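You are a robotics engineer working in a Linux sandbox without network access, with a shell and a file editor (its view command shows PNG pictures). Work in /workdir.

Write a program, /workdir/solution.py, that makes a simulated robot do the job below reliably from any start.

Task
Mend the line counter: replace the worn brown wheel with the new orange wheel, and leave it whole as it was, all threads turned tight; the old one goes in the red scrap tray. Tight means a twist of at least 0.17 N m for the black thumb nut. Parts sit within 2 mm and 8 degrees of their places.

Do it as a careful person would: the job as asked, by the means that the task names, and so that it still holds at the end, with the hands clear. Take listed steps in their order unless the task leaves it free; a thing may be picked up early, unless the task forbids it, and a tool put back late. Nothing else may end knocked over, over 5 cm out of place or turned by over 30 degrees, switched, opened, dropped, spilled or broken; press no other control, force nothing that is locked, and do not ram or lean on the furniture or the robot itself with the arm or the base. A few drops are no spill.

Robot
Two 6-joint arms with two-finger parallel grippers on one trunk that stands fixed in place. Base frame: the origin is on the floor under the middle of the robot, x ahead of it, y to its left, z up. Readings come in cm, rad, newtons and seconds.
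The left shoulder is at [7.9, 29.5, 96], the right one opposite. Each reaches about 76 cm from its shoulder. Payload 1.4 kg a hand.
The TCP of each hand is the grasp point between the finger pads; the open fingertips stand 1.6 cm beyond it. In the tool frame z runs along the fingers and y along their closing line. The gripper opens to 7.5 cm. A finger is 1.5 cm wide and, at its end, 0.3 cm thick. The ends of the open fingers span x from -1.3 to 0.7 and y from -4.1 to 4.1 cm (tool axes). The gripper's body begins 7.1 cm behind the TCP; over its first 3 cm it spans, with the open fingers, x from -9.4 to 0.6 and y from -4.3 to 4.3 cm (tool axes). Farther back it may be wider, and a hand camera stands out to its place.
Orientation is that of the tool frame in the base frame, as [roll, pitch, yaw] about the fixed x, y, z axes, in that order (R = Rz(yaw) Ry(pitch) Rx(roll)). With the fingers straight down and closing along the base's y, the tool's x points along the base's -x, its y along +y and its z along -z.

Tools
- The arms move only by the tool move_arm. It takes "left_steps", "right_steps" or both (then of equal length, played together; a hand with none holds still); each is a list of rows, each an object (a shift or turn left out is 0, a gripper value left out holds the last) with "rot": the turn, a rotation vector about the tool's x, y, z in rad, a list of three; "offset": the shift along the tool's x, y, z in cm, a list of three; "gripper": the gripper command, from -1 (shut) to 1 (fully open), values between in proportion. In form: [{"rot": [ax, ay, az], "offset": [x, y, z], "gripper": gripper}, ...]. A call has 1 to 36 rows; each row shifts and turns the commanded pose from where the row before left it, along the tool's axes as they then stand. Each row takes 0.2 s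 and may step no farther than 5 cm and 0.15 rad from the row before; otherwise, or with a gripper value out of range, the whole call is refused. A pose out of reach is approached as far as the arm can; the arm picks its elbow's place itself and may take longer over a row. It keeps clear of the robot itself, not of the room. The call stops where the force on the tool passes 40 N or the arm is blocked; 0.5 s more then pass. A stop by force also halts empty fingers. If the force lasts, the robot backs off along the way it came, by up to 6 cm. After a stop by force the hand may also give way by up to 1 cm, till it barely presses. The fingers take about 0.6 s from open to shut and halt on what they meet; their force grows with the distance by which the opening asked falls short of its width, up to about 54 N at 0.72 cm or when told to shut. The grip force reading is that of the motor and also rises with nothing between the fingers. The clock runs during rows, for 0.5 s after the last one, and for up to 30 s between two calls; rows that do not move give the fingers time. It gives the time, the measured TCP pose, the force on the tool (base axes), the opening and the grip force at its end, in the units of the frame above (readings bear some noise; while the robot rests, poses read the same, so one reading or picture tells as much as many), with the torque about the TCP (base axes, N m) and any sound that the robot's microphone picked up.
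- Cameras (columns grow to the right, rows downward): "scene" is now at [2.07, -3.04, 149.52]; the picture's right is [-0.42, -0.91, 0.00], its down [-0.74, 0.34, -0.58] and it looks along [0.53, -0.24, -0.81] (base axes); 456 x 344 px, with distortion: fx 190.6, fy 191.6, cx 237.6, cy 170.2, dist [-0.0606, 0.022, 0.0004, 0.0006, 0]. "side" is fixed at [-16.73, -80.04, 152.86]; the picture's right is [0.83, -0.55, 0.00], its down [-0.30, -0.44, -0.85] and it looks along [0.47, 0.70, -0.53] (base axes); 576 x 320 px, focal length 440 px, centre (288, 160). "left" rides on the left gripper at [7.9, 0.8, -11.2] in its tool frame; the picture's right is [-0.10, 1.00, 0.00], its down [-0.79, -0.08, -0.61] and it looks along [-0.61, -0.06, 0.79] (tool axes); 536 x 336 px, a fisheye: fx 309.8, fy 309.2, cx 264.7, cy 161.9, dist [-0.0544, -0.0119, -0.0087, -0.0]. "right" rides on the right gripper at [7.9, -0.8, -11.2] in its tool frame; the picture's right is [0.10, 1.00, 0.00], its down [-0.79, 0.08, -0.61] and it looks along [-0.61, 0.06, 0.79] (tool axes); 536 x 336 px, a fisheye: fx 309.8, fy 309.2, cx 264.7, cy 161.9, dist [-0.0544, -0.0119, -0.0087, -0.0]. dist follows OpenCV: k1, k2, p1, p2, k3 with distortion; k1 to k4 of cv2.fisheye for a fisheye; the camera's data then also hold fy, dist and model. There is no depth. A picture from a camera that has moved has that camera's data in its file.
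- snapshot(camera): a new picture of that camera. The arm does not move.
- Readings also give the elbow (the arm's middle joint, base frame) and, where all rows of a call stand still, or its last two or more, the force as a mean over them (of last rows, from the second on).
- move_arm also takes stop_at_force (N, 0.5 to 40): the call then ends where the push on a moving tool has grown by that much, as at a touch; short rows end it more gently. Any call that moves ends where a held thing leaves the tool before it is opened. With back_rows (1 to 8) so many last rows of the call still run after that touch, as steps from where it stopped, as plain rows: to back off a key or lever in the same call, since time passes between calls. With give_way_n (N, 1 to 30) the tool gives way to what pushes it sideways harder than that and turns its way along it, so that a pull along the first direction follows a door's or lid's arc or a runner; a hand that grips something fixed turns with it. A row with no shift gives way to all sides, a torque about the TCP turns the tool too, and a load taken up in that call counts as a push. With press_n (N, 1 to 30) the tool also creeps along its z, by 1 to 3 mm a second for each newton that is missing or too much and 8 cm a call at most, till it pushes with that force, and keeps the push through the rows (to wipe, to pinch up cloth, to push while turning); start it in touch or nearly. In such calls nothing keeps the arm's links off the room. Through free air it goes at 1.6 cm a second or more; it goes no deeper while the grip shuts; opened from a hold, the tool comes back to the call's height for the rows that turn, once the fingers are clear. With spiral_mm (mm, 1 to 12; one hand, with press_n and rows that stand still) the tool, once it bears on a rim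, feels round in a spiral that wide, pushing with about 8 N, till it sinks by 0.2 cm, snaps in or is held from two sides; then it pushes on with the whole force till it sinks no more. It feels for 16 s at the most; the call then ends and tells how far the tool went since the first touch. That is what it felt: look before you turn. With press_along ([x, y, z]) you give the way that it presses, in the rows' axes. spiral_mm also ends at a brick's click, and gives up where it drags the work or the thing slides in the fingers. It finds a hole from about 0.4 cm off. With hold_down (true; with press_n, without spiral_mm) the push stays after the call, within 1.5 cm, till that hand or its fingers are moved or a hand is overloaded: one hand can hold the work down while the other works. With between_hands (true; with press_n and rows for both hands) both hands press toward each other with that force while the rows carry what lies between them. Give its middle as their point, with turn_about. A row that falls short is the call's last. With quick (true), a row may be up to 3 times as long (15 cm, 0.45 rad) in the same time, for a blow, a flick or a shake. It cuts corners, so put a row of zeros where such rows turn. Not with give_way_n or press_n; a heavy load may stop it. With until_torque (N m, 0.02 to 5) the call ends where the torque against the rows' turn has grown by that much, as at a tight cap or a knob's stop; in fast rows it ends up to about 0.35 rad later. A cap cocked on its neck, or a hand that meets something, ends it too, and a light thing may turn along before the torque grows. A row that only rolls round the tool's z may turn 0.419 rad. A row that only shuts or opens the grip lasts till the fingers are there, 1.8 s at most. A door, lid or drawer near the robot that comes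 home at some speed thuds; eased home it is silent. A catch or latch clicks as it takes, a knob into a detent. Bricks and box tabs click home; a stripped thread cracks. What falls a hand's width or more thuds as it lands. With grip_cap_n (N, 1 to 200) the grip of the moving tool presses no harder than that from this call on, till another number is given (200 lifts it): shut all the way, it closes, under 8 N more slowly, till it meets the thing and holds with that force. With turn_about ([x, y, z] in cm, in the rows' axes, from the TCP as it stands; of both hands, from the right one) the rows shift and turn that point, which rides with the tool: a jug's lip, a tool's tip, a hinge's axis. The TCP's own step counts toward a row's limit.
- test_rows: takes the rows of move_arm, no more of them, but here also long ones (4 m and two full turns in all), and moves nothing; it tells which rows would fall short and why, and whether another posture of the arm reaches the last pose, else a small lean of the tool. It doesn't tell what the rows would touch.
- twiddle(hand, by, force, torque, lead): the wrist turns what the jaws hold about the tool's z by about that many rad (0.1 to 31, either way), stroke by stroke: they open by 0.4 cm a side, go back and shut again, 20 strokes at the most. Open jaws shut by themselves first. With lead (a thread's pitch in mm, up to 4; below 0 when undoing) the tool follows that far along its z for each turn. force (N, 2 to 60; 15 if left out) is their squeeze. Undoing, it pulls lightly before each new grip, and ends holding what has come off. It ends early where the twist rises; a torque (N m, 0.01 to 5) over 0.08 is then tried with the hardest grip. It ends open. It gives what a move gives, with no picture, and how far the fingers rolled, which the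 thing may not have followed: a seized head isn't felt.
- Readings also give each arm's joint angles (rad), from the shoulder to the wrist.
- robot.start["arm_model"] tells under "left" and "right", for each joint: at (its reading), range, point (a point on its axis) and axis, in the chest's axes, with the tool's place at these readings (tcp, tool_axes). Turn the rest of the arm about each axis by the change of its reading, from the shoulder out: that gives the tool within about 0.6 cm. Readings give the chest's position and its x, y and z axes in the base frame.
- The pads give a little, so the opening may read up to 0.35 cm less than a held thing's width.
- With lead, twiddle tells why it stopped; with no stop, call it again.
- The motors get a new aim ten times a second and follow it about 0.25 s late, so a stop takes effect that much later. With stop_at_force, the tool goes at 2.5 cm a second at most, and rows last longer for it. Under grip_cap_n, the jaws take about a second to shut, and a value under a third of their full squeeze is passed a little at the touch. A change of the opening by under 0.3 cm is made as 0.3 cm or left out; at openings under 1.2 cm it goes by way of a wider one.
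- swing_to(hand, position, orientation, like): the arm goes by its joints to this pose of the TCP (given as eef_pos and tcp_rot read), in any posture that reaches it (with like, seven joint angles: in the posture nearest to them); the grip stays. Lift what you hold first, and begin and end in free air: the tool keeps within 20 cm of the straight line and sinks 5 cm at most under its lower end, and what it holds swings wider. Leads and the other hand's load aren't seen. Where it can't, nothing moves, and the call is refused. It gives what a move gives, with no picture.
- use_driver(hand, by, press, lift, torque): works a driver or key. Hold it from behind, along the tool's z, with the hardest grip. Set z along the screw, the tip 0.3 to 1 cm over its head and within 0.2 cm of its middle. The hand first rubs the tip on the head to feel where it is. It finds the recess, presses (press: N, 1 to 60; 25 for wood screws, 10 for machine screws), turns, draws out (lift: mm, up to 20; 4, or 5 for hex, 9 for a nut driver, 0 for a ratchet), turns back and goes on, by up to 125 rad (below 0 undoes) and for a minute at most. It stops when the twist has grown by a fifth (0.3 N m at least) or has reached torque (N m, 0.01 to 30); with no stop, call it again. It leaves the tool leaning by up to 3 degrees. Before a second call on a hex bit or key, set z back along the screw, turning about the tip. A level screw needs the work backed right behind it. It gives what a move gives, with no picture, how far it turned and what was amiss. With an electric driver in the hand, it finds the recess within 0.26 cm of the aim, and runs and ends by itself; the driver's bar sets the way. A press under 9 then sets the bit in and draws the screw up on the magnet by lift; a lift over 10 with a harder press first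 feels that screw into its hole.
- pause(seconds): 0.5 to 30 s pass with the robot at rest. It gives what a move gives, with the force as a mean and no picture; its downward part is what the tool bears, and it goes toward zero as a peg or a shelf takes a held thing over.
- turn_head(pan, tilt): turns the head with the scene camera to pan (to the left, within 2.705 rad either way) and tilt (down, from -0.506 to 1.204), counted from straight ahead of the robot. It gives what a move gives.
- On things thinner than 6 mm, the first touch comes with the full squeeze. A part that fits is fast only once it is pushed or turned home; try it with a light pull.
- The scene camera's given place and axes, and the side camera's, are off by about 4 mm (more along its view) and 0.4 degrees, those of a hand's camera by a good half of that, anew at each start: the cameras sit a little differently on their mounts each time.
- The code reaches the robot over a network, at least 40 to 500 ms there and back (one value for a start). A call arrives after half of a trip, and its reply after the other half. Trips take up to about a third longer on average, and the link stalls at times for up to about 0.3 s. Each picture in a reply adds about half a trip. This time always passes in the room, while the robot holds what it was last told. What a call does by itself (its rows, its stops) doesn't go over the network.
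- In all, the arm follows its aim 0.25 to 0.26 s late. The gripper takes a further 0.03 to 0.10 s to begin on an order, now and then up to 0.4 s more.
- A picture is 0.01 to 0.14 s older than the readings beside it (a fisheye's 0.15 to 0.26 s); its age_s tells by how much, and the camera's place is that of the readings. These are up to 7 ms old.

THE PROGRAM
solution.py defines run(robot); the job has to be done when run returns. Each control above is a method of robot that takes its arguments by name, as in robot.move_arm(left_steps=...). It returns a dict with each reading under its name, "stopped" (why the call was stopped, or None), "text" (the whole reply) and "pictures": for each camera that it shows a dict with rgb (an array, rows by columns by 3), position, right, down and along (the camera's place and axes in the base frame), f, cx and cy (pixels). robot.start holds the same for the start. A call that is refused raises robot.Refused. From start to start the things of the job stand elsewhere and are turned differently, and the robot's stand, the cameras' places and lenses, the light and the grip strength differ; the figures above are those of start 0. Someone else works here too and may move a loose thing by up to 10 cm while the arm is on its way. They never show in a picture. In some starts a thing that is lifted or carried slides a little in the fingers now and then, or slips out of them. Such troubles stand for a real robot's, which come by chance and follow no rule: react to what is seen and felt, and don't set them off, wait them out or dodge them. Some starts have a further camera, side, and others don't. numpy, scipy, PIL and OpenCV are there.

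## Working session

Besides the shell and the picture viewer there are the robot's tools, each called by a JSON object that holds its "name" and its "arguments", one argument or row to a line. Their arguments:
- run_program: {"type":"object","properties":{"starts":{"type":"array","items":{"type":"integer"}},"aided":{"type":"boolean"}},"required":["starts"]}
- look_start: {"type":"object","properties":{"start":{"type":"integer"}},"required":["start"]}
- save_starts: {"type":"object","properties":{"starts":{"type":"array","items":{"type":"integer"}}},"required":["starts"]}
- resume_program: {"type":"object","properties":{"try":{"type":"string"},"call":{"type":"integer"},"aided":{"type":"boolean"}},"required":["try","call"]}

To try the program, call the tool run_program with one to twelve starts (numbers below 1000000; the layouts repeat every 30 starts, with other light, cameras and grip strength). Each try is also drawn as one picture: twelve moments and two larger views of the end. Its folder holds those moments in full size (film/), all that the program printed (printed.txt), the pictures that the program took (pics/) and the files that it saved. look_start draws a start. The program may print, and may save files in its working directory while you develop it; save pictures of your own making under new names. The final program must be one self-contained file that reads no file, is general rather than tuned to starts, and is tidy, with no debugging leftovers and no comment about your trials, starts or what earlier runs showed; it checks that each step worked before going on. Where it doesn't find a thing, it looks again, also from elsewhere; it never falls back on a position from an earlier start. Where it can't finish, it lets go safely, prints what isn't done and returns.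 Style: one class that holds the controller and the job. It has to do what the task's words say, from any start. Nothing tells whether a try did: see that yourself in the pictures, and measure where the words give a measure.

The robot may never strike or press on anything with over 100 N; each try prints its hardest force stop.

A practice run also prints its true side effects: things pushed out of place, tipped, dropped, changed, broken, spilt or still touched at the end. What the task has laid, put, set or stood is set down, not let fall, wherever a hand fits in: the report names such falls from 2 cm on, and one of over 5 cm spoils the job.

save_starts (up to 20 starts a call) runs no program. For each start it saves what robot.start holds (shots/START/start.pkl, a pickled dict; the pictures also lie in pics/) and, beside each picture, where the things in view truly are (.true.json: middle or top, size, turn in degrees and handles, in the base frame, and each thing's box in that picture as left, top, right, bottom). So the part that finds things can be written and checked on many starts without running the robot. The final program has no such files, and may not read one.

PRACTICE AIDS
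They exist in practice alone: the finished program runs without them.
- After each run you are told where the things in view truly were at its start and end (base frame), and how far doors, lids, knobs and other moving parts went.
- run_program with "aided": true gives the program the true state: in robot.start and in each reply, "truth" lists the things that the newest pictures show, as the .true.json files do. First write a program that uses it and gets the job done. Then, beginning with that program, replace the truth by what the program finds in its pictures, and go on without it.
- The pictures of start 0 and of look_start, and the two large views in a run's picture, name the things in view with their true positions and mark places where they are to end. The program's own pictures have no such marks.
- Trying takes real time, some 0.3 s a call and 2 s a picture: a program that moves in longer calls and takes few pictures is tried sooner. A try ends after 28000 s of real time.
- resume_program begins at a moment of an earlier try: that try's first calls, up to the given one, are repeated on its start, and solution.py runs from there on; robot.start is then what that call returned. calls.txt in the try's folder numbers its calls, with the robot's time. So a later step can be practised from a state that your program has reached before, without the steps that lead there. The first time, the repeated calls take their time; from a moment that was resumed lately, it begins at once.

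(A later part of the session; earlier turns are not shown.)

{"name": "run_program", "arguments": {
  "starts": [112,113,114,115,116,117,118,119,120,121,125,126]
}}

```text
start 112: the program ran to its end; ended at 1042 s after 621 calls; force stops 0; side effects: none; picture: runs/033_start112/film.png
truly, at the start (base frame, cm): new orange wheel middle [55.4, 15.6, 74.8], turned -60.0 degrees; brass counter gear middle [46.5, 4.5, 78.9], turned -90.0 degrees; dial bridge middle [46.5, 4.5, 81.0], turned -90.0 degrees; black thumb nut middle [46.5, 10.3, 81.3], turned -90.0 degrees; black thumb nut middle [46.5, -1.3, 81.3], turned -90.0 degrees; worn brown wheel middle [46.5, 4.5, 76.6], turned -90.0 degrees; scrap tray top [34.0, -10.9, 74.4], turned -81.0 degrees; red scrap tray middle [34.0, -10.9, 75.5], turned -81.0 degrees
truly, at the end (base frame, cm): new orange wheel middle [46.5, 4.5, 76.6], turned -60.0 degrees; white spacer middle [46.5, 4.5, 77.9], turned -91.0 degrees; brass counter gear middle [46.5, 4.5, 78.9], turned -90.0 degrees; dial bridge middle [46.5, 4.5, 81.0], turned -90.0 degrees; black thumb nut middle [46.5, 10.3, 81.3], turned -8.0 degrees; black thumb nut middle [46.5, -1.3, 81.3], turned -44.0 degrees; worn brown wheel middle [33.9, -10.9, 75.2], turned -90.0 degrees; scrap tray top [33.9, -11.3, 74.4], turned -81.0 degrees; green t-shirt middle [54.9, -53.5, 74.2], its own corners (two of the hem, then the upper outer ends) [[28.9, -71.8, 74.2], [28.9, -35.3, 74.3], [67.6, -26.1, 74.3], [67.6, -81.0, 74.3]], the middle of its top edge [77.3, -53.5, 74.2], 100% lying open; red scrap tray middle [33.9, -11.3, 75.5], turned -81.0 degrees
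Done: the new wheel is in, both nuts are tight and the old wheel lies in the tray.

start 113: the program ran to its end; ended at 1087 s after 623 calls; force stops 0; side effects: none; picture: runs/033_start113/film.png
truly, at the start (base frame, cm): new orange wheel middle [35.1, -2.4, 74.8], turned -47.0 degrees; brass counter gear middle [46.5, -5.5, 78.9], turned -90.0 degrees; dial bridge middle [46.5, -5.5, 81.0], turned -90.0 degrees; black thumb nut middle [46.5, 0.3, 81.3], turned -90.0 degrees; black thumb nut middle [46.5, -11.3, 81.3], turned -90.0 degrees; worn brown wheel middle [46.5, -5.5, 76.6], turned -90.0 degrees; scrap tray top [42.5, -20.0, 74.4], turned -105.0 degrees; red scrap tray middle [42.5, -20.0, 75.5], turned -105.0 degrees; leaflet middle [66.4, -7.7, 87.3], turned -77.0 degrees
truly, at the end (base frame, cm): new orange wheel middle [46.5, -5.5, 76.6], turned -47.0 degrees; white spacer middle [46.5, -5.5, 77.9], turned -90.0 degrees; brass counter gear middle [46.5, -5.5, 78.9], turned -90.0 degrees; dial bridge middle [46.5, -5.5, 81.0], turned -90.0 degrees; black thumb nut middle [46.5, 0.3, 81.3], turned -35.0 degrees; black thumb nut middle [46.5, -11.3, 81.3], turned -103.0 degrees; worn brown wheel middle [41.8, -20.1, 75.2], turned -90.0 degrees; scrap tray top [42.5, -20.0, 74.4], turned -105.0 degrees; red scrap tray middle [42.5, -20.0, 75.5], turned -105.0 degrees; green t-shirt middle [54.9, -63.5, 74.2], its own corners (two of the hem, then the upper outer ends) [[28.9, -81.8, 74.2], [28.9, -45.3, 74.3], [67.6, -36.1, 74.3], [67.6, -91.0, 74.3]], the middle of its top edge [77.3, -63.5, 74.2], 100% lying open
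Done: the new wheel is in, both nuts are tight and the old wheel lies in the tray.

start 114: the program ran to its end; ended at 1129 s after 631 calls; force stops 0; side effects: none; picture: runs/033_start114/film.png
truly, at the start (base frame, cm): new orange wheel middle [43.4, 12.5, 74.8], turned 167.0 degrees; brass counter gear middle [46.5, -0.5, 78.9], turned -90.0 degrees; dial bridge middle [46.5, -0.5, 81.0], turned -90.0 degrees; black thumb nut middle [46.5, 5.3, 81.3], turned -90.0 degrees; black thumb nut middle [46.5, -6.3, 81.3], turned -90.0 degrees; worn brown wheel middle [46.5, -0.5, 76.6], turned -90.0 degrees; scrap tray top [37.7, -16.3, 74.4], turned -116.0 degrees; red scrap tray middle [37.7, -16.3, 75.5], turned -116.0 degrees; leaflet middle [68.5, -0.1, 87.3], turned -95.0 degrees
truly, at the end (base frame, cm): new orange wheel middle [46.5, -0.5, 76.6], turned 167.0 degrees; white spacer middle [46.5, -0.5, 77.9], turned -91.0 degrees; brass counter gear middle [46.5, -0.5, 78.9], turned -90.0 degrees; dial bridge middle [46.5, -0.5, 81.0], turned -90.0 degrees; black thumb nut middle [46.5, 5.3, 81.3], turned -100.0 degrees; black thumb nut middle [46.5, -6.3, 81.3], turned -35.0 degrees; worn brown wheel middle [37.3, -16.5, 75.2], turned -91.0 degrees; scrap tray top [37.7, -16.2, 74.4], turned -116.0 degrees; red scrap tray middle [37.7, -16.2, 75.5], turned -116.0 degrees; green t-shirt middle [54.9, -58.5, 74.2], its own corners (two of the hem, then the upper outer ends) [[28.9, -76.7, 74.2], [28.9, -40.3, 74.3], [67.6, -31.0, 74.3], [67.6, -86.0, 74.3]], the middle of its top edge [77.3, -58.5, 74.2], 100% lying open
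Done: the new wheel is in, both nuts are tight and the old wheel lies in the tray.

start 115: the program ran to its end; ended at 1388 s after 753 calls; force stops 0; side effects: none; picture: runs/033_start115/film.png
truly, at the start (base frame, cm): new orange wheel middle [37.0, 6.1, 74.8], turned 36.0 degrees; brass counter gear middle [51.5, 4.5, 78.9], turned -90.0 degrees; dial bridge middle [51.5, 4.5, 81.0], turned -90.0 degrees; black thumb nut middle [51.5, 10.3, 81.3], turned -90.0 degrees; black thumb nut middle [51.5, -1.3, 81.3], turned -90.0 degrees; worn brown wheel middle [51.5, 4.5, 76.6], turned -90.0 degrees; scrap tray top [44.2, -12.4, 74.4], turned -56.0 degrees; red scrap tray middle [44.2, -12.4, 75.5], turned -56.0 degrees; leaflet middle [71.4, -2.4, 87.3], turned -84.0 degrees
truly, at the end (base frame, cm): new orange wheel middle [51.5, 4.5, 76.6], turned 36.0 degrees; white spacer middle [51.5, 4.5, 77.9], turned -89.0 degrees; brass counter gear middle [51.5, 4.4, 78.9], turned -89.0 degrees; dial bridge middle [51.5, 4.5, 81.0], turned -90.0 degrees; black thumb nut middle [51.5, 10.3, 81.3], turned -70.0 degrees; black thumb nut middle [51.5, -1.3, 81.3], turned -120.0 degrees; worn brown wheel middle [43.8, -12.7, 75.2], turned -70.0 degrees; scrap tray top [44.3, -12.4, 74.4], turned -56.0 degrees; red scrap tray middle [44.3, -12.4, 75.5], turned -56.0 degrees; green t-shirt middle [59.9, -53.5, 74.2], its own corners (two of the hem, then the upper outer ends) [[33.9, -71.8, 74.2], [33.9, -35.3, 74.3], [72.6, -26.1, 74.3], [72.6, -81.0, 74.3]], the middle of its top edge [82.3, -53.5, 74.2], 100% lying open
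Done: the new wheel is in, both nuts are tight and the old wheel lies in the tray.

start 116: the program ran to its end; ended at 1111 s after 641 calls; force stops 0; side effects: none; picture: runs/033_start116/film.png
truly, at the start (base frame, cm): new orange wheel middle [38.2, 9.5, 74.8], turned -121.0 degrees; brass counter gear middle [46.5, -5.5, 78.9], turned -90.0 degrees; dial bridge middle [46.5, -5.5, 81.0], turned -90.0 degrees; black thumb nut middle [46.5, 0.3, 81.3], turned -90.0 degrees; black thumb nut middle [46.5, -11.3, 81.3], turned -90.0 degrees; worn brown wheel middle [46.5, -5.5, 76.6], turned -90.0 degrees; scrap tray top [43.7, -27.0, 74.4], turned -79.0 degrees; red scrap tray middle [43.7, -27.0, 75.5], turned -79.0 degrees; leaflet middle [68.3, -8.8, 87.3], turned -96.0 degrees
truly, at the end (base frame, cm): new orange wheel middle [46.5, -5.5, 76.6], turned -120.0 degrees; white spacer middle [46.5, -5.5, 77.9], turned -89.0 degrees; brass counter gear middle [46.5, -5.5, 78.9], turned -89.0 degrees; dial bridge middle [46.5, -5.5, 81.0], turned -90.0 degrees; black thumb nut middle [46.5, 0.3, 81.3], turned -70.0 degrees; black thumb nut middle [46.5, -11.3, 81.3], turned -143.0 degrees; worn brown wheel middle [43.4, -27.0, 75.2], turned -90.0 degrees; scrap tray top [43.7, -27.0, 74.4], turned -79.0 degrees; red scrap tray middle [43.7, -27.0, 75.5], turned -79.0 degrees; green t-shirt middle [54.9, -63.5, 74.2], its own corners (two of the hem, then the upper outer ends) [[28.9, -81.8, 74.2], [28.9, -45.3, 74.3], [67.6, -36.1, 74.3], [67.6, -91.0, 74.3]], the middle of its top edge [77.3, -63.5, 74.2], 100% lying open
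Done: the new wheel is in, both nuts are tight and the old wheel lies in the tray.

start 117: the program ran to its end; ended at 1335 s after 668 calls; force stops 0; side effects: none; picture: runs/033_start117/film.png
truly, at the start (base frame, cm): new orange wheel middle [53.5, -18.6, 74.8], turned -151.0 degrees; brass counter gear middle [46.5, -5.5, 78.9], turned -90.0 degrees; dial bridge middle [46.5, -5.5, 81.0], turned -90.0 degrees; black thumb nut middle [46.5, 0.3, 81.3], turned -90.0 degrees; black thumb nut middle [46.5, -11.3, 81.3], turned -90.0 degrees; worn brown wheel middle [46.5, -5.5, 76.6], turned -90.0 degrees; scrap tray top [38.8, -20.1, 74.4], turned -129.0 degrees; red scrap tray middle [38.8, -20.1, 75.5], turned -129.0 degrees
truly, at the end (base frame, cm): new orange wheel middle [46.5, -5.5, 76.6], turned -151.0 degrees; white spacer middle [46.5, -5.5, 77.9], turned -91.0 degrees; brass counter gear middle [46.5, -5.5, 78.9], turned -90.0 degrees; dial bridge middle [46.5, -5.5, 81.0], turned -90.0 degrees; black thumb nut middle [46.5, 0.3, 81.3], turned -44.0 degrees; black thumb nut middle [46.5, -11.3, 81.3], turned -124.0 degrees; worn brown wheel middle [38.5, -20.0, 75.2], turned -90.0 degrees; scrap tray top [38.8, -20.1, 74.4], turned -129.0 degrees; red scrap tray middle [38.8, -20.1, 75.5], turned -129.0 degrees; green t-shirt middle [54.9, -63.5, 74.2], its own corners (two of the hem, then the upper outer ends) [[28.9, -81.8, 74.2], [28.9, -45.3, 74.3], [67.6, -36.1, 74.3], [67.6, -91.0, 74.3]], the middle of its top edge [77.3, -63.5, 74.2], 100% lying open
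Done: the new wheel is in, both nuts are tight and the old wheel lies in the tray.

start 118: the program ran to its end; ended at 1256 s after 653 calls; force stops 0; side effects: none; picture: runs/033_start118/film.png
truly, at the start (base frame, cm): new orange wheel middle [47.6, 5.6, 74.8], turned 44.0 degrees; dial bridge middle [51.5, -10.5, 81.0], turned -90.0 degrees; black thumb nut middle [51.5, -4.7, 81.3], turned -90.0 degrees; black thumb nut middle [51.5, -16.3, 81.3], turned -90.0 degrees; worn brown wheel middle [51.5, -10.5, 76.6], turned -90.0 degrees; scrap tray top [44.0, -28.7, 74.4], turned -77.0 degrees; red scrap tray middle [44.0, -28.7, 75.5], turned -77.0 degrees
truly, at the end (base frame, cm): new orange wheel middle [51.5, -10.5, 76.6], turned 24.0 degrees; white spacer middle [51.5, -10.5, 77.9], turned -90.0 degrees; brass counter gear middle [51.5, -10.5, 78.9], turned -89.0 degrees; dial bridge middle [51.5, -10.6, 81.0], turned -90.0 degrees; black thumb nut middle [51.5, -4.7, 81.3], turned -108.0 degrees; black thumb nut middle [51.5, -16.3, 81.3], turned -124.0 degrees; worn brown wheel middle [43.7, -28.6, 75.2], turned -90.0 degrees; scrap tray top [44.0, -28.7, 74.4], turned -77.0 degrees; red scrap tray middle [44.0, -28.7, 75.5], turned -77.0 degrees
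Done: the new wheel is in, both nuts are tight and the old wheel lies in the tray.

start 119: the program ran to its end; ended at 1180 s after 644 calls; force stops 0; side effects: none; picture: runs/033_start119/film.png
truly, at the start (base frame, cm): new orange wheel middle [35.3, 6.9, 74.8], turned 176.0 degrees; dial bridge middle [46.5, -5.5, 81.0], turned -90.0 degrees; black thumb nut middle [46.5, 0.3, 81.3], turned -90.0 degrees; black thumb nut middle [46.5, -11.3, 81.3], turned -90.0 degrees; worn brown wheel middle [46.5, -5.5, 76.6], turned -90.0 degrees; scrap tray top [43.1, -21.4, 74.4], turned 6.0 degrees; red scrap tray middle [43.1, -21.4, 75.5], turned 6.0 degrees
truly, at the end (base frame, cm): new orange wheel middle [46.5, -5.5, 76.6], turned 176.0 degrees; white spacer middle [46.5, -5.5, 77.9], turned -91.0 degrees; brass counter gear middle [46.5, -5.5, 78.9], turned -85.0 degrees; dial bridge middle [46.5, -5.5, 81.0], turned -90.0 degrees; black thumb nut middle [46.5, 0.3, 81.3], turned -29.0 degrees; black thumb nut middle [46.5, -11.3, 81.3], turned 174.0 degrees; worn brown wheel middle [42.9, -21.2, 75.2], turned -150.0 degrees; scrap tray top [43.4, -21.2, 74.4], turned 6.0 degrees; red scrap tray middle [43.4, -21.2, 75.5], turned 6.0 degrees; green t-shirt middle [54.9, -63.5, 74.2], its own corners (two of the hem, then the upper outer ends) [[28.9, -81.8, 74.2], [28.9, -45.3, 74.3], [67.6, -36.1, 74.3], [67.6, -91.0, 74.3]], the middle of its top edge [77.3, -63.5, 74.2], 100% lying open
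Done: the new wheel is in, both nuts are tight and the old wheel lies in the tray.

start 120: the program ran to its end; ended at 1130 s after 705 calls; force stops 0; side effects: none; picture: runs/033_start120/film.png
truly, at the start (base frame, cm): new orange wheel middle [40.1, 15.3, 74.8], turned -14.0 degrees; dial bridge middle [51.5, 4.5, 81.0], turned -90.0 degrees; black thumb nut middle [51.5, 10.3, 81.3], turned -90.0 degrees; black thumb nut middle [51.5, -1.3, 81.3], turned -90.0 degrees; worn brown wheel middle [51.5, 4.5, 76.6], turned -90.0 degrees; scrap tray top [47.0, -14.7, 74.4], turned -40.0 degrees; red scrap tray middle [47.0, -14.7, 75.5], turned -40.0 degrees
truly, at the end (base frame, cm): new orange wheel middle [51.5, 4.5, 76.6], turned -13.0 degrees; white spacer middle [51.5, 4.5, 77.9], turned -92.0 degrees; brass counter gear middle [51.5, 4.5, 78.9], turned -90.0 degrees; dial bridge middle [51.5, 4.5, 81.0], turned -90.0 degrees; black thumb nut middle [51.5, 10.3, 81.3], turned -91.0 degrees; black thumb nut middle [51.5, -1.3, 81.3], turned -62.0 degrees; worn brown wheel middle [47.0, -15.0, 75.2], turned -50.0 degrees; scrap tray top [47.1, -14.7, 74.4], turned -40.0 degrees; red scrap tray middle [47.1, -14.7, 75.5], turned -40.0 degrees; green t-shirt middle [59.9, -53.5, 74.2], its own corners (two of the hem, then the upper outer ends) [[33.9, -71.7, 74.2], [33.9, -35.3, 74.3], [72.6, -26.0, 74.3], [72.6, -81.0, 74.3]], the middle of its top edge [82.3, -53.5, 74.2], 100% lying open
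Done: the new wheel is in, both nuts are tight and the old wheel lies in the tray.

start 121: the program ran to its end; ended at 1254 s after 632 calls; force stops 0; side effects: none; picture: runs/033_start121/film.png
truly, at the start (base frame, cm): new orange wheel middle [41.1, 19.4, 74.8], turned 95.0 degrees; brass counter gear middle [46.5, -0.5, 78.9], turned -90.0 degrees; dial bridge middle [46.5, -0.5, 81.0], turned -90.0 degrees; black thumb nut middle [46.5, 5.3, 81.3], turned -90.0 degrees; black thumb nut middle [46.5, -6.3, 81.3], turned -90.0 degrees; worn brown wheel middle [46.5, -0.5, 76.6], turned -90.0 degrees; scrap tray top [42.2, -18.7, 74.4], turned -18.0 degrees; red scrap tray middle [42.2, -18.7, 75.5], turned -18.0 degrees
truly, at the end (base frame, cm): new orange wheel middle [46.5, -0.5, 76.6], turned 96.0 degrees; white spacer middle [46.5, -0.5, 77.9], turned -91.0 degrees; brass counter gear middle [46.5, -0.5, 78.9], turned -89.0 degrees; dial bridge middle [46.5, -0.5, 81.0], turned -90.0 degrees; black thumb nut middle [46.5, 5.3, 81.3], turned -108.0 degrees; black thumb nut middle [46.5, -6.3, 81.3], turned -60.0 degrees; worn brown wheel middle [41.8, -18.7, 75.2], turned -50.0 degrees; scrap tray top [42.2, -18.7, 74.4], turned -18.0 degrees; red scrap tray middle [42.2, -18.7, 75.5], turned -18.0 degrees; green t-shirt middle [54.9, -58.5, 74.2], its own corners (two of the hem, then the upper outer ends) [[28.9, -76.8, 74.2], [28.9, -40.3, 74.3], [67.6, -31.1, 74.3], [67.6, -86.0, 74.3]], the middle of its top edge [77.3, -58.5, 74.2], 100% lying open
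Done: the new wheel is in, both nuts are tight and the old wheel lies in the tray.

start 125: the program ran to its end; ended at 1124 s after 629 calls; force stops 0; side effects: none; picture: runs/033_start125/film.png
truly, at the start (base frame, cm): new orange wheel middle [51.4, 5.2, 74.8], turned -15.0 degrees; brass counter gear middle [51.5, -10.5, 78.9], turned -90.0 degrees; dial bridge middle [51.5, -10.5, 81.0], turned -90.0 degrees; black thumb nut middle [51.5, -4.7, 81.3], turned -90.0 degrees; black thumb nut middle [51.5, -16.3, 81.3], turned -90.0 degrees; worn brown wheel middle [51.5, -10.5, 76.6], turned -90.0 degrees; scrap tray top [48.3, -29.0, 74.4], turned -136.0 degrees; red scrap tray middle [48.3, -29.0, 75.5], turned -136.0 degrees
truly, at the end (base frame, cm): new orange wheel middle [51.5, -10.5, 76.6], turned -34.0 degrees; white spacer middle [51.5, -10.5, 77.9], turned -89.0 degrees; brass counter gear middle [51.5, -10.5, 78.9], turned -92.0 degrees; dial bridge middle [51.5, -10.5, 81.0], turned -90.0 degrees; black thumb nut middle [51.5, -4.7, 81.3], turned -56.0 degrees; black thumb nut middle [51.5, -16.3, 81.3], turned -178.0 degrees; worn brown wheel middle [48.0, -28.8, 75.2], turned -110.0 degrees; scrap tray top [48.3, -29.0, 74.4], turned -136.0 degrees; red scrap tray middle [48.3, -29.0, 75.5], turned -136.0 degrees
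Done: the new wheel is in, both nuts are tight and the old wheel lies in the tray.

start 126: the program ran to its end; ended at 1357 s after 812 calls; force stops 0; side effects: none; picture: runs/033_start126/film.png
truly, at the start (base frame, cm): new orange wheel middle [33.1, 10.8, 74.8], turned 26.0 degrees; dial bridge middle [47.4, 4.3, 81.0], turned -45.0 degrees; black thumb nut middle [43.3, 8.4, 81.3], turned -45.0 degrees; black thumb nut middle [51.5, 0.2, 81.3], turned -45.0 degrees; worn brown wheel middle [47.4, 4.3, 76.6], turned -45.0 degrees; scrap tray top [62.6, -9.0, 74.4], turned -142.0 degrees; leaflet middle [62.4, 18.5, 87.3], turned -44.0 degrees; red scrap tray middle [62.6, -9.0, 75.5], turned -142.0 degrees
truly, at the end (base frame, cm): new orange wheel middle [47.4, 4.3, 76.6], turned 27.0 degrees; white spacer middle [47.4, 4.3, 77.9], turned -35.0 degrees; brass counter gear middle [47.4, 4.3, 78.9], turned 172.0 degrees; dial bridge middle [47.4, 4.2, 81.0], turned -45.0 degrees; black thumb nut middle [43.3, 8.4, 81.3], turned -18.0 degrees; black thumb nut middle [51.5, 0.2, 81.3], turned -21.0 degrees; worn brown wheel middle [62.5, -8.9, 75.2], turned -35.0 degrees; scrap tray top [62.7, -8.9, 74.4], turned -142.0 degrees
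Trying again: the gear left the fingers.
Trying again: the gear does not stay where it was seen.
Done: the new wheel is in, both nuts are tight and the old wheel lies in the tray.
```

```bash
cd /workdir; cmp solution.py runs/033_start126/solution.py && echo same; ls runs/033_start126; cat runs/033_start126/printed.txt | tail -5; grep -n -i "left the\|thud\|stopped" runs/033_start126/calls.txt | cut -c1-260 | head; head -5 runs/033_start126/calls.txt | cut -c1-200
```

```text
same
calls.txt
film
film.png
pics
printed.txt
solution.py
Trying again: the gear left the fingers.
Trying again: the gear does not stay where it was seen.
Done: the new wheel is in, both nuts are tight and the old wheel lies in the tray.
1 3.1 s move_arm
2 6.3 s move_arm
3 7.5 s turn_head
4 7.7 s snapshot
5 14.5 s move_arm
```

View /workdir/runs/033_start126/film.png

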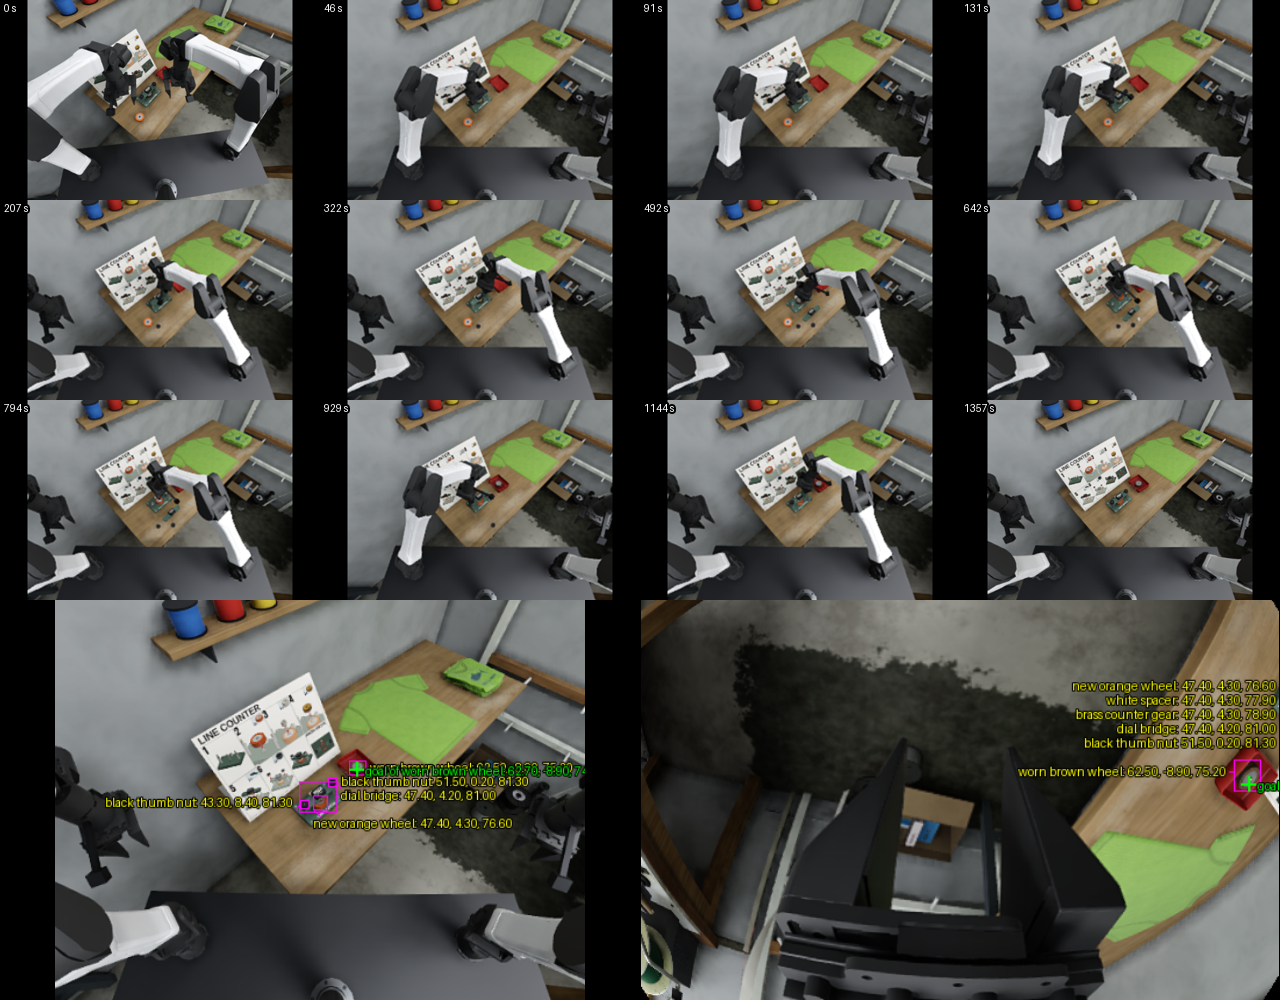

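{"name": "run_program", "arguments": {
  "starts": [122,123,124,127,128,129,130,131,132]
}}

```text
start 122: the program ran to its end; ended at 1196 s after 633 calls; force stops 0; side effects: none; picture: runs/034_start122/film.png
truly, at the start (base frame, cm): new orange wheel middle [55.8, 5.1, 74.8], turned 122.0 degrees; brass counter gear middle [46.5, 9.5, 78.9], turned -90.0 degrees; dial bridge middle [46.5, 9.5, 81.0], turned -90.0 degrees; black thumb nut middle [46.5, 15.3, 81.3], turned -90.0 degrees; black thumb nut middle [46.5, 3.7, 81.3], turned -90.0 degrees; worn brown wheel middle [46.5, 9.5, 76.6], turned -90.0 degrees; scrap tray top [47.1, -10.5, 74.4], turned 65.0 degrees; red scrap tray middle [47.1, -10.5, 75.5], turned 65.0 degrees
truly, at the end (base frame, cm): new orange wheel middle [46.5, 9.5, 76.6], turned 123.0 degrees; brass counter gear middle [46.5, 9.5, 78.9], turned -90.0 degrees; dial bridge middle [46.5, 9.5, 81.0], turned -90.0 degrees; black thumb nut middle [46.5, 15.3, 81.3], turned -168.0 degrees; black thumb nut middle [46.5, 3.7, 81.3], turned 86.0 degrees; worn brown wheel middle [47.4, -10.6, 75.2], turned -110.0 degrees; scrap tray top [47.1, -10.5, 74.4], turned 65.0 degrees; green t-shirt middle [54.9, -48.5, 74.2], its own corners (two of the hem, then the upper outer ends) [[28.9, -66.7, 74.2], [28.9, -30.3, 74.3], [67.6, -21.0, 74.3], [67.6, -76.0, 74.3]], the middle of its top edge [77.3, -48.5, 74.2], 100% lying open
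Done: the new wheel is in, both nuts are tight and the old wheel lies in the tray.

start 123: the program ran to its end; ended at 1073 s after 665 calls; force stops 0; side effects: none; picture: runs/034_start123/film.png
truly, at the start (base frame, cm): new orange wheel middle [37.8, 15.2, 74.8], turned -96.0 degrees; brass counter gear middle [46.5, 4.5, 78.9], turned -90.0 degrees; dial bridge middle [46.5, 4.5, 81.0], turned -90.0 degrees; black thumb nut middle [46.5, 10.3, 81.3], turned -90.0 degrees; black thumb nut middle [46.5, -1.3, 81.3], turned -90.0 degrees; worn brown wheel middle [46.5, 4.5, 76.6], turned -90.0 degrees; scrap tray top [39.4, -10.8, 74.4], turned -98.0 degrees; red scrap tray middle [39.4, -10.8, 75.5], turned -98.0 degrees; leaflet middle [65.6, 3.0, 87.3], turned -75.0 degrees
truly, at the end (base frame, cm): new orange wheel middle [46.5, 4.5, 76.6], turned -95.0 degrees; white spacer middle [46.5, 4.5, 77.9], turned -102.0 degrees; brass counter gear middle [46.5, 4.5, 78.9], turned -90.0 degrees; dial bridge middle [46.5, 4.5, 81.0], turned -90.0 degrees; black thumb nut middle [46.5, 10.3, 81.3], turned -164.0 degrees; black thumb nut middle [46.5, -1.3, 81.3], turned -56.0 degrees; worn brown wheel middle [38.8, -10.8, 75.2], turned -90.0 degrees; scrap tray top [39.4, -10.8, 74.4], turned -98.0 degrees; green t-shirt middle [54.9, -53.5, 74.2], its own corners (two of the hem, then the upper outer ends) [[28.9, -71.8, 74.2], [28.9, -35.3, 74.3], [67.6, -26.1, 74.3], [67.6, -81.0, 74.3]], the middle of its top edge [77.3, -53.5, 74.2], 100% lying open; red scrap tray middle [39.4, -10.8, 75.5], turned -98.0 degrees
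Trying again: the spacer left the fingers.
Done: the new wheel is in, both nuts are tight and the old wheel lies in the tray.

start 124: the program ran to its end; ended at 1127 s after 621 calls; force stops 0; side effects: none; picture: runs/034_start124/film.png
truly, at the start (base frame, cm): new orange wheel middle [36.8, 15.1, 74.8], turned -99.0 degrees; dial bridge middle [46.5, -0.5, 81.0], turned -90.0 degrees; black thumb nut middle [46.5, 5.3, 81.3], turned -90.0 degrees; black thumb nut middle [46.5, -6.3, 81.3], turned -90.0 degrees; worn brown wheel middle [46.5, -0.5, 76.6], turned -90.0 degrees; scrap tray top [45.4, -20.9, 74.4], turned -95.0 degrees; red scrap tray middle [45.4, -20.9, 75.5], turned -95.0 degrees; leaflet middle [64.7, 0.2, 87.3], turned -82.0 degrees
truly, at the end (base frame, cm): new orange wheel middle [46.5, -0.5, 76.6], turned -99.0 degrees; white spacer middle [46.5, -0.6, 77.9], turned -86.0 degrees; brass counter gear middle [46.5, -0.5, 78.9], turned -90.0 degrees; dial bridge middle [46.5, -0.5, 81.0], turned -90.0 degrees; black thumb nut middle [46.5, 5.3, 81.3], turned -95.0 degrees; black thumb nut middle [46.5, -6.3, 81.3], turned -34.0 degrees; worn brown wheel middle [45.1, -21.0, 75.2], turned -89.0 degrees; scrap tray top [45.4, -20.9, 74.4], turned -95.0 degrees; red scrap tray middle [45.4, -20.9, 75.5], turned -95.0 degrees; green t-shirt middle [54.9, -58.5, 74.2], its own corners (two of the hem, then the upper outer ends) [[28.9, -76.8, 74.2], [28.9, -40.3, 74.3], [67.6, -31.1, 74.3], [67.6, -86.0, 74.3]], the middle of its top edge [77.3, -58.5, 74.2], 100% lying open
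Done: the new wheel is in, both nuts are tight and the old wheel lies in the tray.

start 127: the program ran to its end; ended at 1253 s after 679 calls; force stops 0; side effects: none; picture: runs/034_start127/film.png
truly, at the start (base frame, cm): new orange wheel middle [53.9, 11.6, 74.8], turned -29.0 degrees; brass counter gear middle [46.5, -0.5, 78.9], turned -90.0 degrees; dial bridge middle [46.5, -0.5, 81.0], turned -90.0 degrees; black thumb nut middle [46.5, 5.3, 81.3], turned -90.0 degrees; black thumb nut middle [46.5, -6.3, 81.3], turned -90.0 degrees; worn brown wheel middle [46.5, -0.5, 76.6], turned -90.0 degrees; scrap tray top [39.5, -14.1, 74.4], turned -56.0 degrees; red scrap tray middle [39.5, -14.1, 75.5], turned -56.0 degrees; leaflet middle [71.4, -6.6, 87.3], turned -90.0 degrees
truly, at the end (base frame, cm): new orange wheel middle [46.5, -0.5, 76.6], turned -29.0 degrees; white spacer middle [46.5, -0.5, 77.9], turned -93.0 degrees; brass counter gear middle [46.5, -0.5, 78.9], turned -90.0 degrees; dial bridge middle [46.5, -0.5, 81.0], turned -90.0 degrees; black thumb nut middle [46.5, 5.3, 81.3], turned -102.0 degrees; black thumb nut middle [46.5, -6.3, 81.3], turned -65.0 degrees; worn brown wheel middle [39.7, -13.9, 75.2], turned -91.0 degrees; scrap tray top [39.5, -14.1, 74.4], turned -56.0 degrees; red scrap tray middle [39.5, -14.1, 75.5], turned -56.0 degrees; green t-shirt middle [54.9, -58.5, 74.2], its own corners (two of the hem, then the upper outer ends) [[28.9, -76.8, 74.2], [28.9, -40.3, 74.3], [67.6, -31.1, 74.3], [67.6, -86.0, 74.3]], the middle of its top edge [77.3, -58.5, 74.2], 100% lying open
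Done: the new wheel is in, both nuts are tight and the old wheel lies in the tray.

start 128: the program ran to its end; ended at 1254 s after 644 calls; force stops 0; side effects: none; picture: runs/034_start128/film.png
truly, at the start (base frame, cm): new orange wheel middle [49.0, 17.4, 74.8], turned 150.0 degrees; dial bridge middle [46.5, -0.5, 81.0], turned -90.0 degrees; black thumb nut middle [46.5, 5.3, 81.3], turned -90.0 degrees; black thumb nut middle [46.5, -6.3, 81.3], turned -90.0 degrees; worn brown wheel middle [46.5, -0.5, 76.6], turned -90.0 degrees; scrap tray top [47.1, -19.3, 74.4], turned 2.0 degrees; red scrap tray middle [47.1, -19.3, 75.5], turned 2.0 degrees; leaflet middle [67.7, -1.5, 87.3], turned -88.0 degrees
truly, at the end (base frame, cm): new orange wheel middle [46.5, -0.5, 76.6], turned 149.0 degrees; white spacer middle [46.5, -0.5, 77.9], turned -90.0 degrees; brass counter gear middle [46.5, -0.5, 78.9], turned -91.0 degrees; dial bridge middle [46.5, -0.5, 81.0], turned -90.0 degrees; black thumb nut middle [46.5, 5.3, 81.3], turned -98.0 degrees; black thumb nut middle [46.5, -6.3, 81.3], turned -92.0 degrees; worn brown wheel middle [46.6, -19.4, 75.2], turned -89.0 degrees; scrap tray top [47.1, -19.2, 74.4], turned 1.0 degrees; red scrap tray middle [47.1, -19.2, 75.5], turned 1.0 degrees; green t-shirt middle [54.9, -58.5, 74.2], its own corners (two of the hem, then the upper outer ends) [[28.9, -76.7, 74.2], [28.9, -40.3, 74.3], [67.6, -31.0, 74.3], [67.6, -86.0, 74.3]], the middle of its top edge [77.3, -58.5, 74.2], 100% lying open
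Done: the new wheel is in, both nuts are tight and the old wheel lies in the tray.

start 129: the program ran to its end; ended at 1121 s after 596 calls; force stops 0; side effects: none; picture: runs/034_start129/film.png
truly, at the start (base frame, cm): new orange wheel middle [44.9, 4.4, 74.8], turned 79.0 degrees; brass counter gear middle [46.5, -10.5, 78.9], turned -90.0 degrees; dial bridge middle [46.5, -10.5, 81.0], turned -90.0 degrees; black thumb nut middle [46.5, -4.7, 81.3], turned -90.0 degrees; black thumb nut middle [46.5, -16.3, 81.3], turned -90.0 degrees; worn brown wheel middle [46.5, -10.5, 76.6], turned -90.0 degrees; scrap tray top [41.0, -31.0, 74.4], turned -72.0 degrees; red scrap tray middle [41.0, -31.0, 75.5], turned -72.0 degrees; leaflet middle [67.9, -17.3, 87.3], turned -97.0 degrees
truly, at the end (base frame, cm): new orange wheel middle [46.5, -10.5, 76.6], turned 79.0 degrees; white spacer middle [46.5, -10.5, 77.9], turned -90.0 degrees; brass counter gear middle [46.5, -10.5, 78.9], turned -90.0 degrees; dial bridge middle [46.5, -10.5, 81.0], turned -90.0 degrees; black thumb nut middle [46.5, -4.7, 81.3], turned -67.0 degrees; black thumb nut middle [46.5, -16.3, 81.3], turned -77.0 degrees; worn brown wheel middle [40.7, -30.8, 75.2], turned -90.0 degrees; scrap tray top [41.0, -31.0, 74.4], turned -72.0 degrees; red scrap tray middle [41.0, -31.0, 75.5], turned -72.0 degrees
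Done: the new wheel is in, both nuts are tight and the old wheel lies in the tray.

start 130: the program ran to its end; ended at 993 s after 602 calls; force stops 0; side effects: none; picture: runs/034_start130/film.png
truly, at the start (base frame, cm): new orange wheel middle [32.0, 9.4, 74.8], turned -103.0 degrees; brass counter gear middle [46.5, 9.5, 78.9], turned -90.0 degrees; dial bridge middle [46.5, 9.5, 81.0], turned -90.0 degrees; black thumb nut middle [46.5, 15.3, 81.3], turned -90.0 degrees; black thumb nut middle [46.5, 3.7, 81.3], turned -90.0 degrees; worn brown wheel middle [46.5, 9.5, 76.6], turned -90.0 degrees; scrap tray top [37.3, -4.2, 74.4], turned -68.0 degrees; red scrap tray middle [37.3, -4.2, 75.5], turned -68.0 degrees
truly, at the end (base frame, cm): new orange wheel middle [46.5, 9.5, 76.6], turned -102.0 degrees; white spacer middle [46.5, 9.5, 77.9], turned -94.0 degrees; brass counter gear middle [46.5, 9.5, 78.9], turned -90.0 degrees; dial bridge middle [46.5, 9.5, 81.0], turned -90.0 degrees; black thumb nut middle [46.5, 15.3, 81.3], turned -170.0 degrees; black thumb nut middle [46.5, 3.7, 81.3], turned -52.0 degrees; worn brown wheel middle [37.1, -3.9, 75.2], turned -90.0 degrees; scrap tray top [37.3, -4.2, 74.4], turned -68.0 degrees; green t-shirt middle [54.9, -48.5, 74.2], its own corners (two of the hem, then the upper outer ends) [[28.9, -66.8, 74.2], [28.9, -30.3, 74.3], [67.6, -21.1, 74.3], [67.6, -76.0, 74.3]], the middle of its top edge [77.3, -48.5, 74.2], 100% lying open
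Trying again: the old wheel left the fingers.
Done: the new wheel is in, both nuts are tight and the old wheel lies in the tray.

start 131: the program ran to its end; ended at 1288 s after 721 calls; force stops 0; side effects: none; picture: runs/034_start131/film.png
truly, at the start (base frame, cm): new orange wheel middle [48.6, 23.9, 74.8], turned -101.0 degrees; brass counter gear middle [46.5, 4.5, 78.9], turned -90.0 degrees; dial bridge middle [46.5, 4.5, 81.0], turned -90.0 degrees; black thumb nut middle [46.5, 10.3, 81.3], turned -90.0 degrees; black thumb nut middle [46.5, -1.3, 81.3], turned -90.0 degrees; worn brown wheel middle [46.5, 4.5, 76.6], turned -90.0 degrees; scrap tray top [42.2, -13.7, 74.4], turned -105.0 degrees; red scrap tray middle [42.2, -13.7, 75.5], turned -105.0 degrees; leaflet middle [65.5, -3.3, 87.3], turned -88.0 degrees
truly, at the end (base frame, cm): new orange wheel middle [46.5, 4.5, 76.6], turned -101.0 degrees; white spacer middle [46.5, 4.5, 77.9], turned -92.0 degrees; brass counter gear middle [46.5, 4.5, 78.9], turned -90.0 degrees; dial bridge middle [46.5, 4.5, 81.0], turned -90.0 degrees; black thumb nut middle [46.5, 10.3, 81.3], turned 58.0 degrees; black thumb nut middle [46.5, -1.3, 81.3], turned -80.0 degrees; worn brown wheel middle [41.8, -13.9, 75.2], turned -90.0 degrees; scrap tray top [42.2, -13.7, 74.4], turned -105.0 degrees; green t-shirt middle [54.9, -53.5, 74.2], its own corners (two of the hem, then the upper outer ends) [[28.9, -71.8, 74.2], [28.9, -35.3, 74.3], [67.6, -26.1, 74.3], [67.6, -81.0, 74.3]], the middle of its top edge [77.3, -53.5, 74.2], 100% lying open; red scrap tray middle [42.2, -13.7, 75.5], turned -105.0 degrees
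Done: the new wheel is in, both nuts are tight and the old wheel lies in the tray.

start 132: the program ran to its end; ended at 1104 s after 663 calls; force stops 0; side effects: none; picture: runs/034_start132/film.png
truly, at the start (base frame, cm): new orange wheel middle [36.7, -6.8, 74.8], turned -64.0 degrees; brass counter gear middle [46.5, -5.5, 78.9], turned -90.0 degrees; dial bridge middle [46.5, -5.5, 81.0], turned -90.0 degrees; black thumb nut middle [46.5, 0.3, 81.3], turned -90.0 degrees; black thumb nut middle [46.5, -11.3, 81.3], turned -90.0 degrees; worn brown wheel middle [46.5, -5.5, 76.6], turned -90.0 degrees; scrap tray top [38.5, -25.3, 74.4], turned -106.0 degrees; red scrap tray middle [38.5, -25.3, 75.5], turned -106.0 degrees; leaflet middle [69.6, -5.2, 87.3], turned -84.0 degrees
truly, at the end (base frame, cm): new orange wheel middle [46.5, -5.6, 76.6], turned -84.0 degrees; white spacer middle [46.5, -5.5, 77.9], turned -88.0 degrees; brass counter gear middle [46.5, -5.5, 78.9], turned -90.0 degrees; dial bridge middle [46.5, -5.5, 81.0], turned -90.0 degrees; black thumb nut middle [46.5, 0.3, 81.3], turned -45.0 degrees; black thumb nut middle [46.5, -11.3, 81.3], turned -36.0 degrees; worn brown wheel middle [38.0, -25.3, 75.2], turned -90.0 degrees; scrap tray top [38.5, -25.3, 74.4], turned -107.0 degrees; red scrap tray middle [38.5, -25.3, 75.5], turned -107.0 degrees; green t-shirt middle [54.9, -63.5, 74.2], its own corners (two of the hem, then the upper outer ends) [[28.9, -81.8, 74.2], [28.9, -45.3, 74.3], [67.6, -36.1, 74.3], [67.6, -91.0, 74.3]], the middle of its top edge [77.3, -63.5, 74.2], 100% lying open
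Done: the new wheel is in, both nuts are tight and the old wheel lies in the tray.
```

```bash
cd /workdir; ls runs/034_start122/pics | grep png | tail -6; ls runs/034_start130/pics | grep -c png; ls runs/034_start130/pics | grep png | tr '\n' ' ' | cut -c1-1500; echo; cat dev/harness.py; cat /tmp/tight.py
```

```text
569_left.png
571_left.png
584_left.png
588_left.png
591_left.png
692_left.png
68
000_left.png 000_right.png 000_scene.png 000_side.png 005_scene.png 007_left.png 008_left.png 011_left.png 014_left.png 017_left.png 104_left.png 111_left.png 114_left.png 117_left.png 119_left.png 213_left.png 220_left.png 223_left.png 231_left.png 234_left.png 241_left.png 244_left.png 255_left.png 258_left.png 264_left.png 268_left.png 275_left.png 278_left.png 285_left.png 288_left.png 295_left.png 301_left.png 302_left.png 304_left.png 318_left.png 321_left.png 327_left.png 329_left.png 331_left.png 340_left.png 343_left.png 346_left.png 357_left.png 360_left.png 368_left.png 371_left.png 374_left.png 385_left.png 388_left.png 395_left.png 398_left.png 402_left.png 412_left.png 414_left.png 422_left.png 426_left.png 432_left.png 441_left.png 443_left.png 453_left.png 456_left.png 460_left.png 542_left.png 544_left.png 551_left.png 554_left.png 558_left.png 657_left.png 



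# ======================= development harness (never part of the final program)
import pickle, base64, time as _time, builtins, traceback
np.set_printoptions(precision=2, suppress=True, linewidth=200)
class Proxy:
    def __init__(s, robot):
        s.r = robot; s.start = robot.start; s.Refused = robot.Refused; s.log = []; s.truth = robot.start.get('truth', []); s.t = robot.start.get('time')
    def __getattr__(s, name):
        def f(**k):
            r = getattr(s.r, name)(**k)
            s.log.append((name, k, {a: b for a, b in r.items() if a != 'text'}))
            s.truth = r.get('truth', s.truth); s.t = r.get('time', s.t)
            if r.get('stopped'): LOG('  STOPPED', r['stopped'][:110])
            for a, b in r.items():
                if 'out of reach' in a or 'sound' in a or 'heard' in a or 'microphone' in a: LOG('  KEY', a, b)
            return r
        return f
LOGF = open('dbg.txt', 'w'); PROXY = None; STATES = {}
def LOG(*a): builtins.print(f'{len(PROXY.log)} {PROXY.t:.0f}', ' '.join(' '.join(map(str, a)).replace('array', '').split()).replace('[ ', '[').replace(' ]', ']'), file=LOGF, flush=True)
def print(*a): builtins.print(f'[{len(PROXY.log)}]', *a); LOG('PRINT', *a)
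TRUE = {'left nut': 'nut', 'right nut': 'nut', 'bridge': 'bridge', 'gear': 'gear', 'spacer': 'spacer', 'old wheel': 'brown', 'new wheel': 'orange', 'tray': 'red scrap'}
class Dev(Mender):
    W = None
    def truth(s, name, near=None):
        """true underside middle in the true counter frame, yaw, tilt"""
        ts = [t for t in PROXY.truth if TRUE[name] in t['name'] and 'centre' in t]
        if s.W is None or not ts: return None
        out = [(apply(inv(s.W), t['centre']) - (0, 0, PARTS[name].height / 2), t['yaw'], t['tilt']) for t in ts]
        near = s.where[name][:3, 3] if near is None and name in s.where else near
        return min(out, key=lambda o: norm(o[0] - near) if near is not None else 0)
    def state(s):
        return pickle.dumps({k: v for k, v in vars(s).items() if k not in ('robot', 'shapes', 'edges', 'troubles')})
    def mark(s, tag):
        STATES[len(PROXY.log)] = s.state(); LOG('MARK', tag)
    def survey(s):
        b = [t for t in PROXY.truth if 'bridge' in t['name']]
        if b: s.W = level((*b[0]['centre'][:2], 74), np.radians(b[0]['yaw'] + 90))
        Mender.survey(s)
        LOG('counter', s.counter[:3, 3], np.degrees(yaw_of(s.counter)).round(1), {k: s.where[k][:2, 3] for k in ('tray', 'new wheel') if k in s.where})
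    def step(s, name, goal):
        s.todo = STEPS.index((name, goal)) if (name, goal) in STEPS else s.todo
        s.mark(f'===== {s.todo} {name} -> {goal}'); return Mender.step(s, name, goal)
    def plan(s, name, goal):
        t = _time.time(); p = Mender.plan(s, name, goal)
        LOG('plan', p and (p.arm.side, 'tilt %.0f' % np.degrees(p.tilt), np.degrees([p.yaw, p.end_yaw, *getattr(p, 'span', [])]).round(), 'cost %.1f' % p.cost), 'lie', p and np.degrees(turn_of(p.lie)).round(), 'to', s.target(name, goal)[:3, 3], '%.1fs' % (_time.time() - t)); return p
    def look(s):
        a = s.true(); pic = Mender.look(s); b = s.true(); f = pic.counter
        STATES[len(PROXY.log)] = s.state()
        LOG('  look good %.2f share %.2f n %d' % (f.good, f.share, f.count), 'tip', apply(b, FINGERTIP), 'moved', (apply(b, FINGERTIP) - apply(a, FINGERTIP)) * 10); return pic
    def sight(s, pic, name, guess, spread, reach=0):
        f = Mender.sight(s, pic, name, guess, spread, reach)
        if f.count > 15 and f.good > 0.5 or not reach: LOG('   sight', name, 'good %.2f share %.2f n %d' % (f.good, f.share, f.count), f.pose[:3, 3], 'moved', (f.pose - guess)[:3, 3] * 10, 'rot', np.degrees(turn_of(f.pose)).round(1), 'true', s.truth(name, f.pose[:3, 3]))
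        return f
    def settle(s, pose):
        n = len(PROXY.log); Mender.settle(s, pose)
        LOG('  settle', len(PROXY.log) - n, 'miss', s.miss(s.to_read(s.arm, pose)) * 10, 'bias', s.arm.bias * 10)
    def glide(s, *poses, **k):
        try: Mender.glide(s, *poses, **k)
        finally:
            if k.get('step', 2) < 0.5:
                LOG('  glide miss', s.miss(s.to_read(s.arm, poses[-1])) * 10, 'F', s.felt('contact_force'), *(('load', (s.true() @ inv(s.load.grasp))[:3, 3], 'true', s.truth(s.load.name)) if s.load else ()))
    def stroke(s, point, grasp, first, last, **k):
        Mender.stroke(s, point, grasp, first, last, **k)
        LOG('  stroke', (s.true() @ inv(grasp))[:3, 3] - point, 'M', s.felt('moment'), 'grip', s.felt('finger_gap'), s.felt('gripper_force'), 'true', s.truth('left nut', point))
    def arrived(s, pose):
        a = Mender.arrived(s, pose); LOG('  arrived', a, (apply(s.true(), FINGERTIP) - apply(pose, FINGERTIP)) * 10); return a
    def calibrate(s):
        Mender.calibrate(s); LOG('mount', twist_of(s.arm.mount @ inv(MOUNTS[s.arm.side])) * (10, 10, 10, 57, 57, 57))
BLOB = None
def run(robot):
    global PROXY
    PROXY = Proxy(robot)
    try:
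        if BLOB is None:
            m = Dev(PROXY); m.mend(); m.mark('END')
            if GAUGE: gauge(m)
        else:
            m = Dev.__new__(Dev); vars(m).update(pickle.loads(base64.b64decode(BLOB))); m.robot = PROXY; m.troubles = RuntimeError, InterruptedError, robot.Refused
            m.shapes = {'stand': stand(), **{name: shape(name) for name in PARTS}}; m.edges = {n: edge_points(v) for n, v in m.shapes.items()}
            resume(m)
    except Exception:
        LOG(traceback.format_exc()); builtins.print(traceback.format_exc()[-150:])
    finally:
        pickle.dump((robot.start, PROXY.log, STATES), open('log.pkl', 'wb'))
def resume(m):
    for name, goal in STEPS[m.todo:]: m.step(name, goal)
    m.retire()

GAUGE = False
def gauge(m):
    for name in 'left nut', 'right nut':
        plan = m.approach(name, 'seat'); a = max(plan.span[0], -0.5); point = m.where[name][:3, 3]
        m.glide(level(point + (0, 0, 3), a) @ plan.grasp); m.settle(level(point + (0, 0, 1.1), a) @ plan.grasp); m.descend(level(point, a) @ plan.grasp)
        m.grip_nut(name, plan, a, 200); y0 = m.truth(name)[1]; out = []
        for yaws in a + np.linspace(0, 0.95, 4), a + np.arange(0.95, -0.1, -0.06):
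            for p, q in zip(yaws, yaws[1:]):
                Mender.stroke(m, point, m.load.grasp, p, q); out.append('%d:%.2f' % ((m.truth(name)[1] - y0 + 180) % 360 - 180, m.felt('moment')[2]))
        LOG('GAUGE', name, *out[3:]); m.release(point[2])
import glob,re,sys,numpy as np
for f in sorted(sum((glob.glob(f'/workdir/runs/{p}_*/dbg.txt') for p in sys.argv[1:]),[])):
    lines=open(f).read().split('\n'); out=[]
    for i,l in enumerate(lines):
        if 'MARK' in l and 'nut -> seat' in l:
            seq=[]
            for k in lines[i+1:]:
                if 'MARK' in k: break
                if ' stroke ' in k:
                    grip=float(re.search(r'grip (\S+)',k)[1]); M=float(re.search(r'M \[.*?, .*?, (\S+)\]',k)[1])
                    y=re.search(r'\]\), (\S+), \d+\)',k)
                    if grip<3: seq.append((M,float(y[1]) if y else np.nan))
            if len(seq)<5: continue
            Ms=np.array([s[0] for s in seq]); base=np.median(Ms[Ms<0.18])
            ys=np.array([s[1] for s in seq]); d=(ys[-5:]-ys[-1]+180)%360-180
            out.append('b%.2f '%base+' '.join('%.0f:%.2f'%(a,b) for a,b in zip(d,Ms[-5:])))
    print(f[14:-8].replace('_start','/'),' | '.join(out))
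```

```bash
cd /workdir; ls runs/034_start122/pics | grep png | tr '\n' ' ' | cut -c500-1500; python3 - <<'E'
import cv2,numpy as np,glob
def sheet(items,out,cols=3):
    ims=[]
    for run,n in items:
        f=glob.glob(f'runs/{run}/pics/{n:03d}_*.png')[0]
        im=cv2.rotate(cv2.imread(f),cv2.ROTATE_180); cv2.putText(im,f'{run[-3:]} {n}',(5,20),0,0.7,(0,255,255),2); ims.append(im)
    while len(ims)%cols: ims.append(ims[0]*0)
    cv2.imwrite(out,np.vstack([np.hstack(ims[i:i+cols]) for i in range(0,len(ims),cols)]))
sheet([('034_start130',n) for n in (295,301,304,318,321,327)],'/tmp/s.png')
E
```

```text
6_left.png 375_left.png 378_left.png 384_left.png 390_left.png 393_left.png 405_left.png 408_left.png 415_left.png 418_left.png 424_left.png 433_left.png 435_left.png 443_left.png 446_left.png 451_left.png 462_left.png 464_left.png 474_left.png 477_left.png 481_left.png 569_left.png 571_left.png 584_left.png 588_left.png 591_left.png 692_left.png 
```

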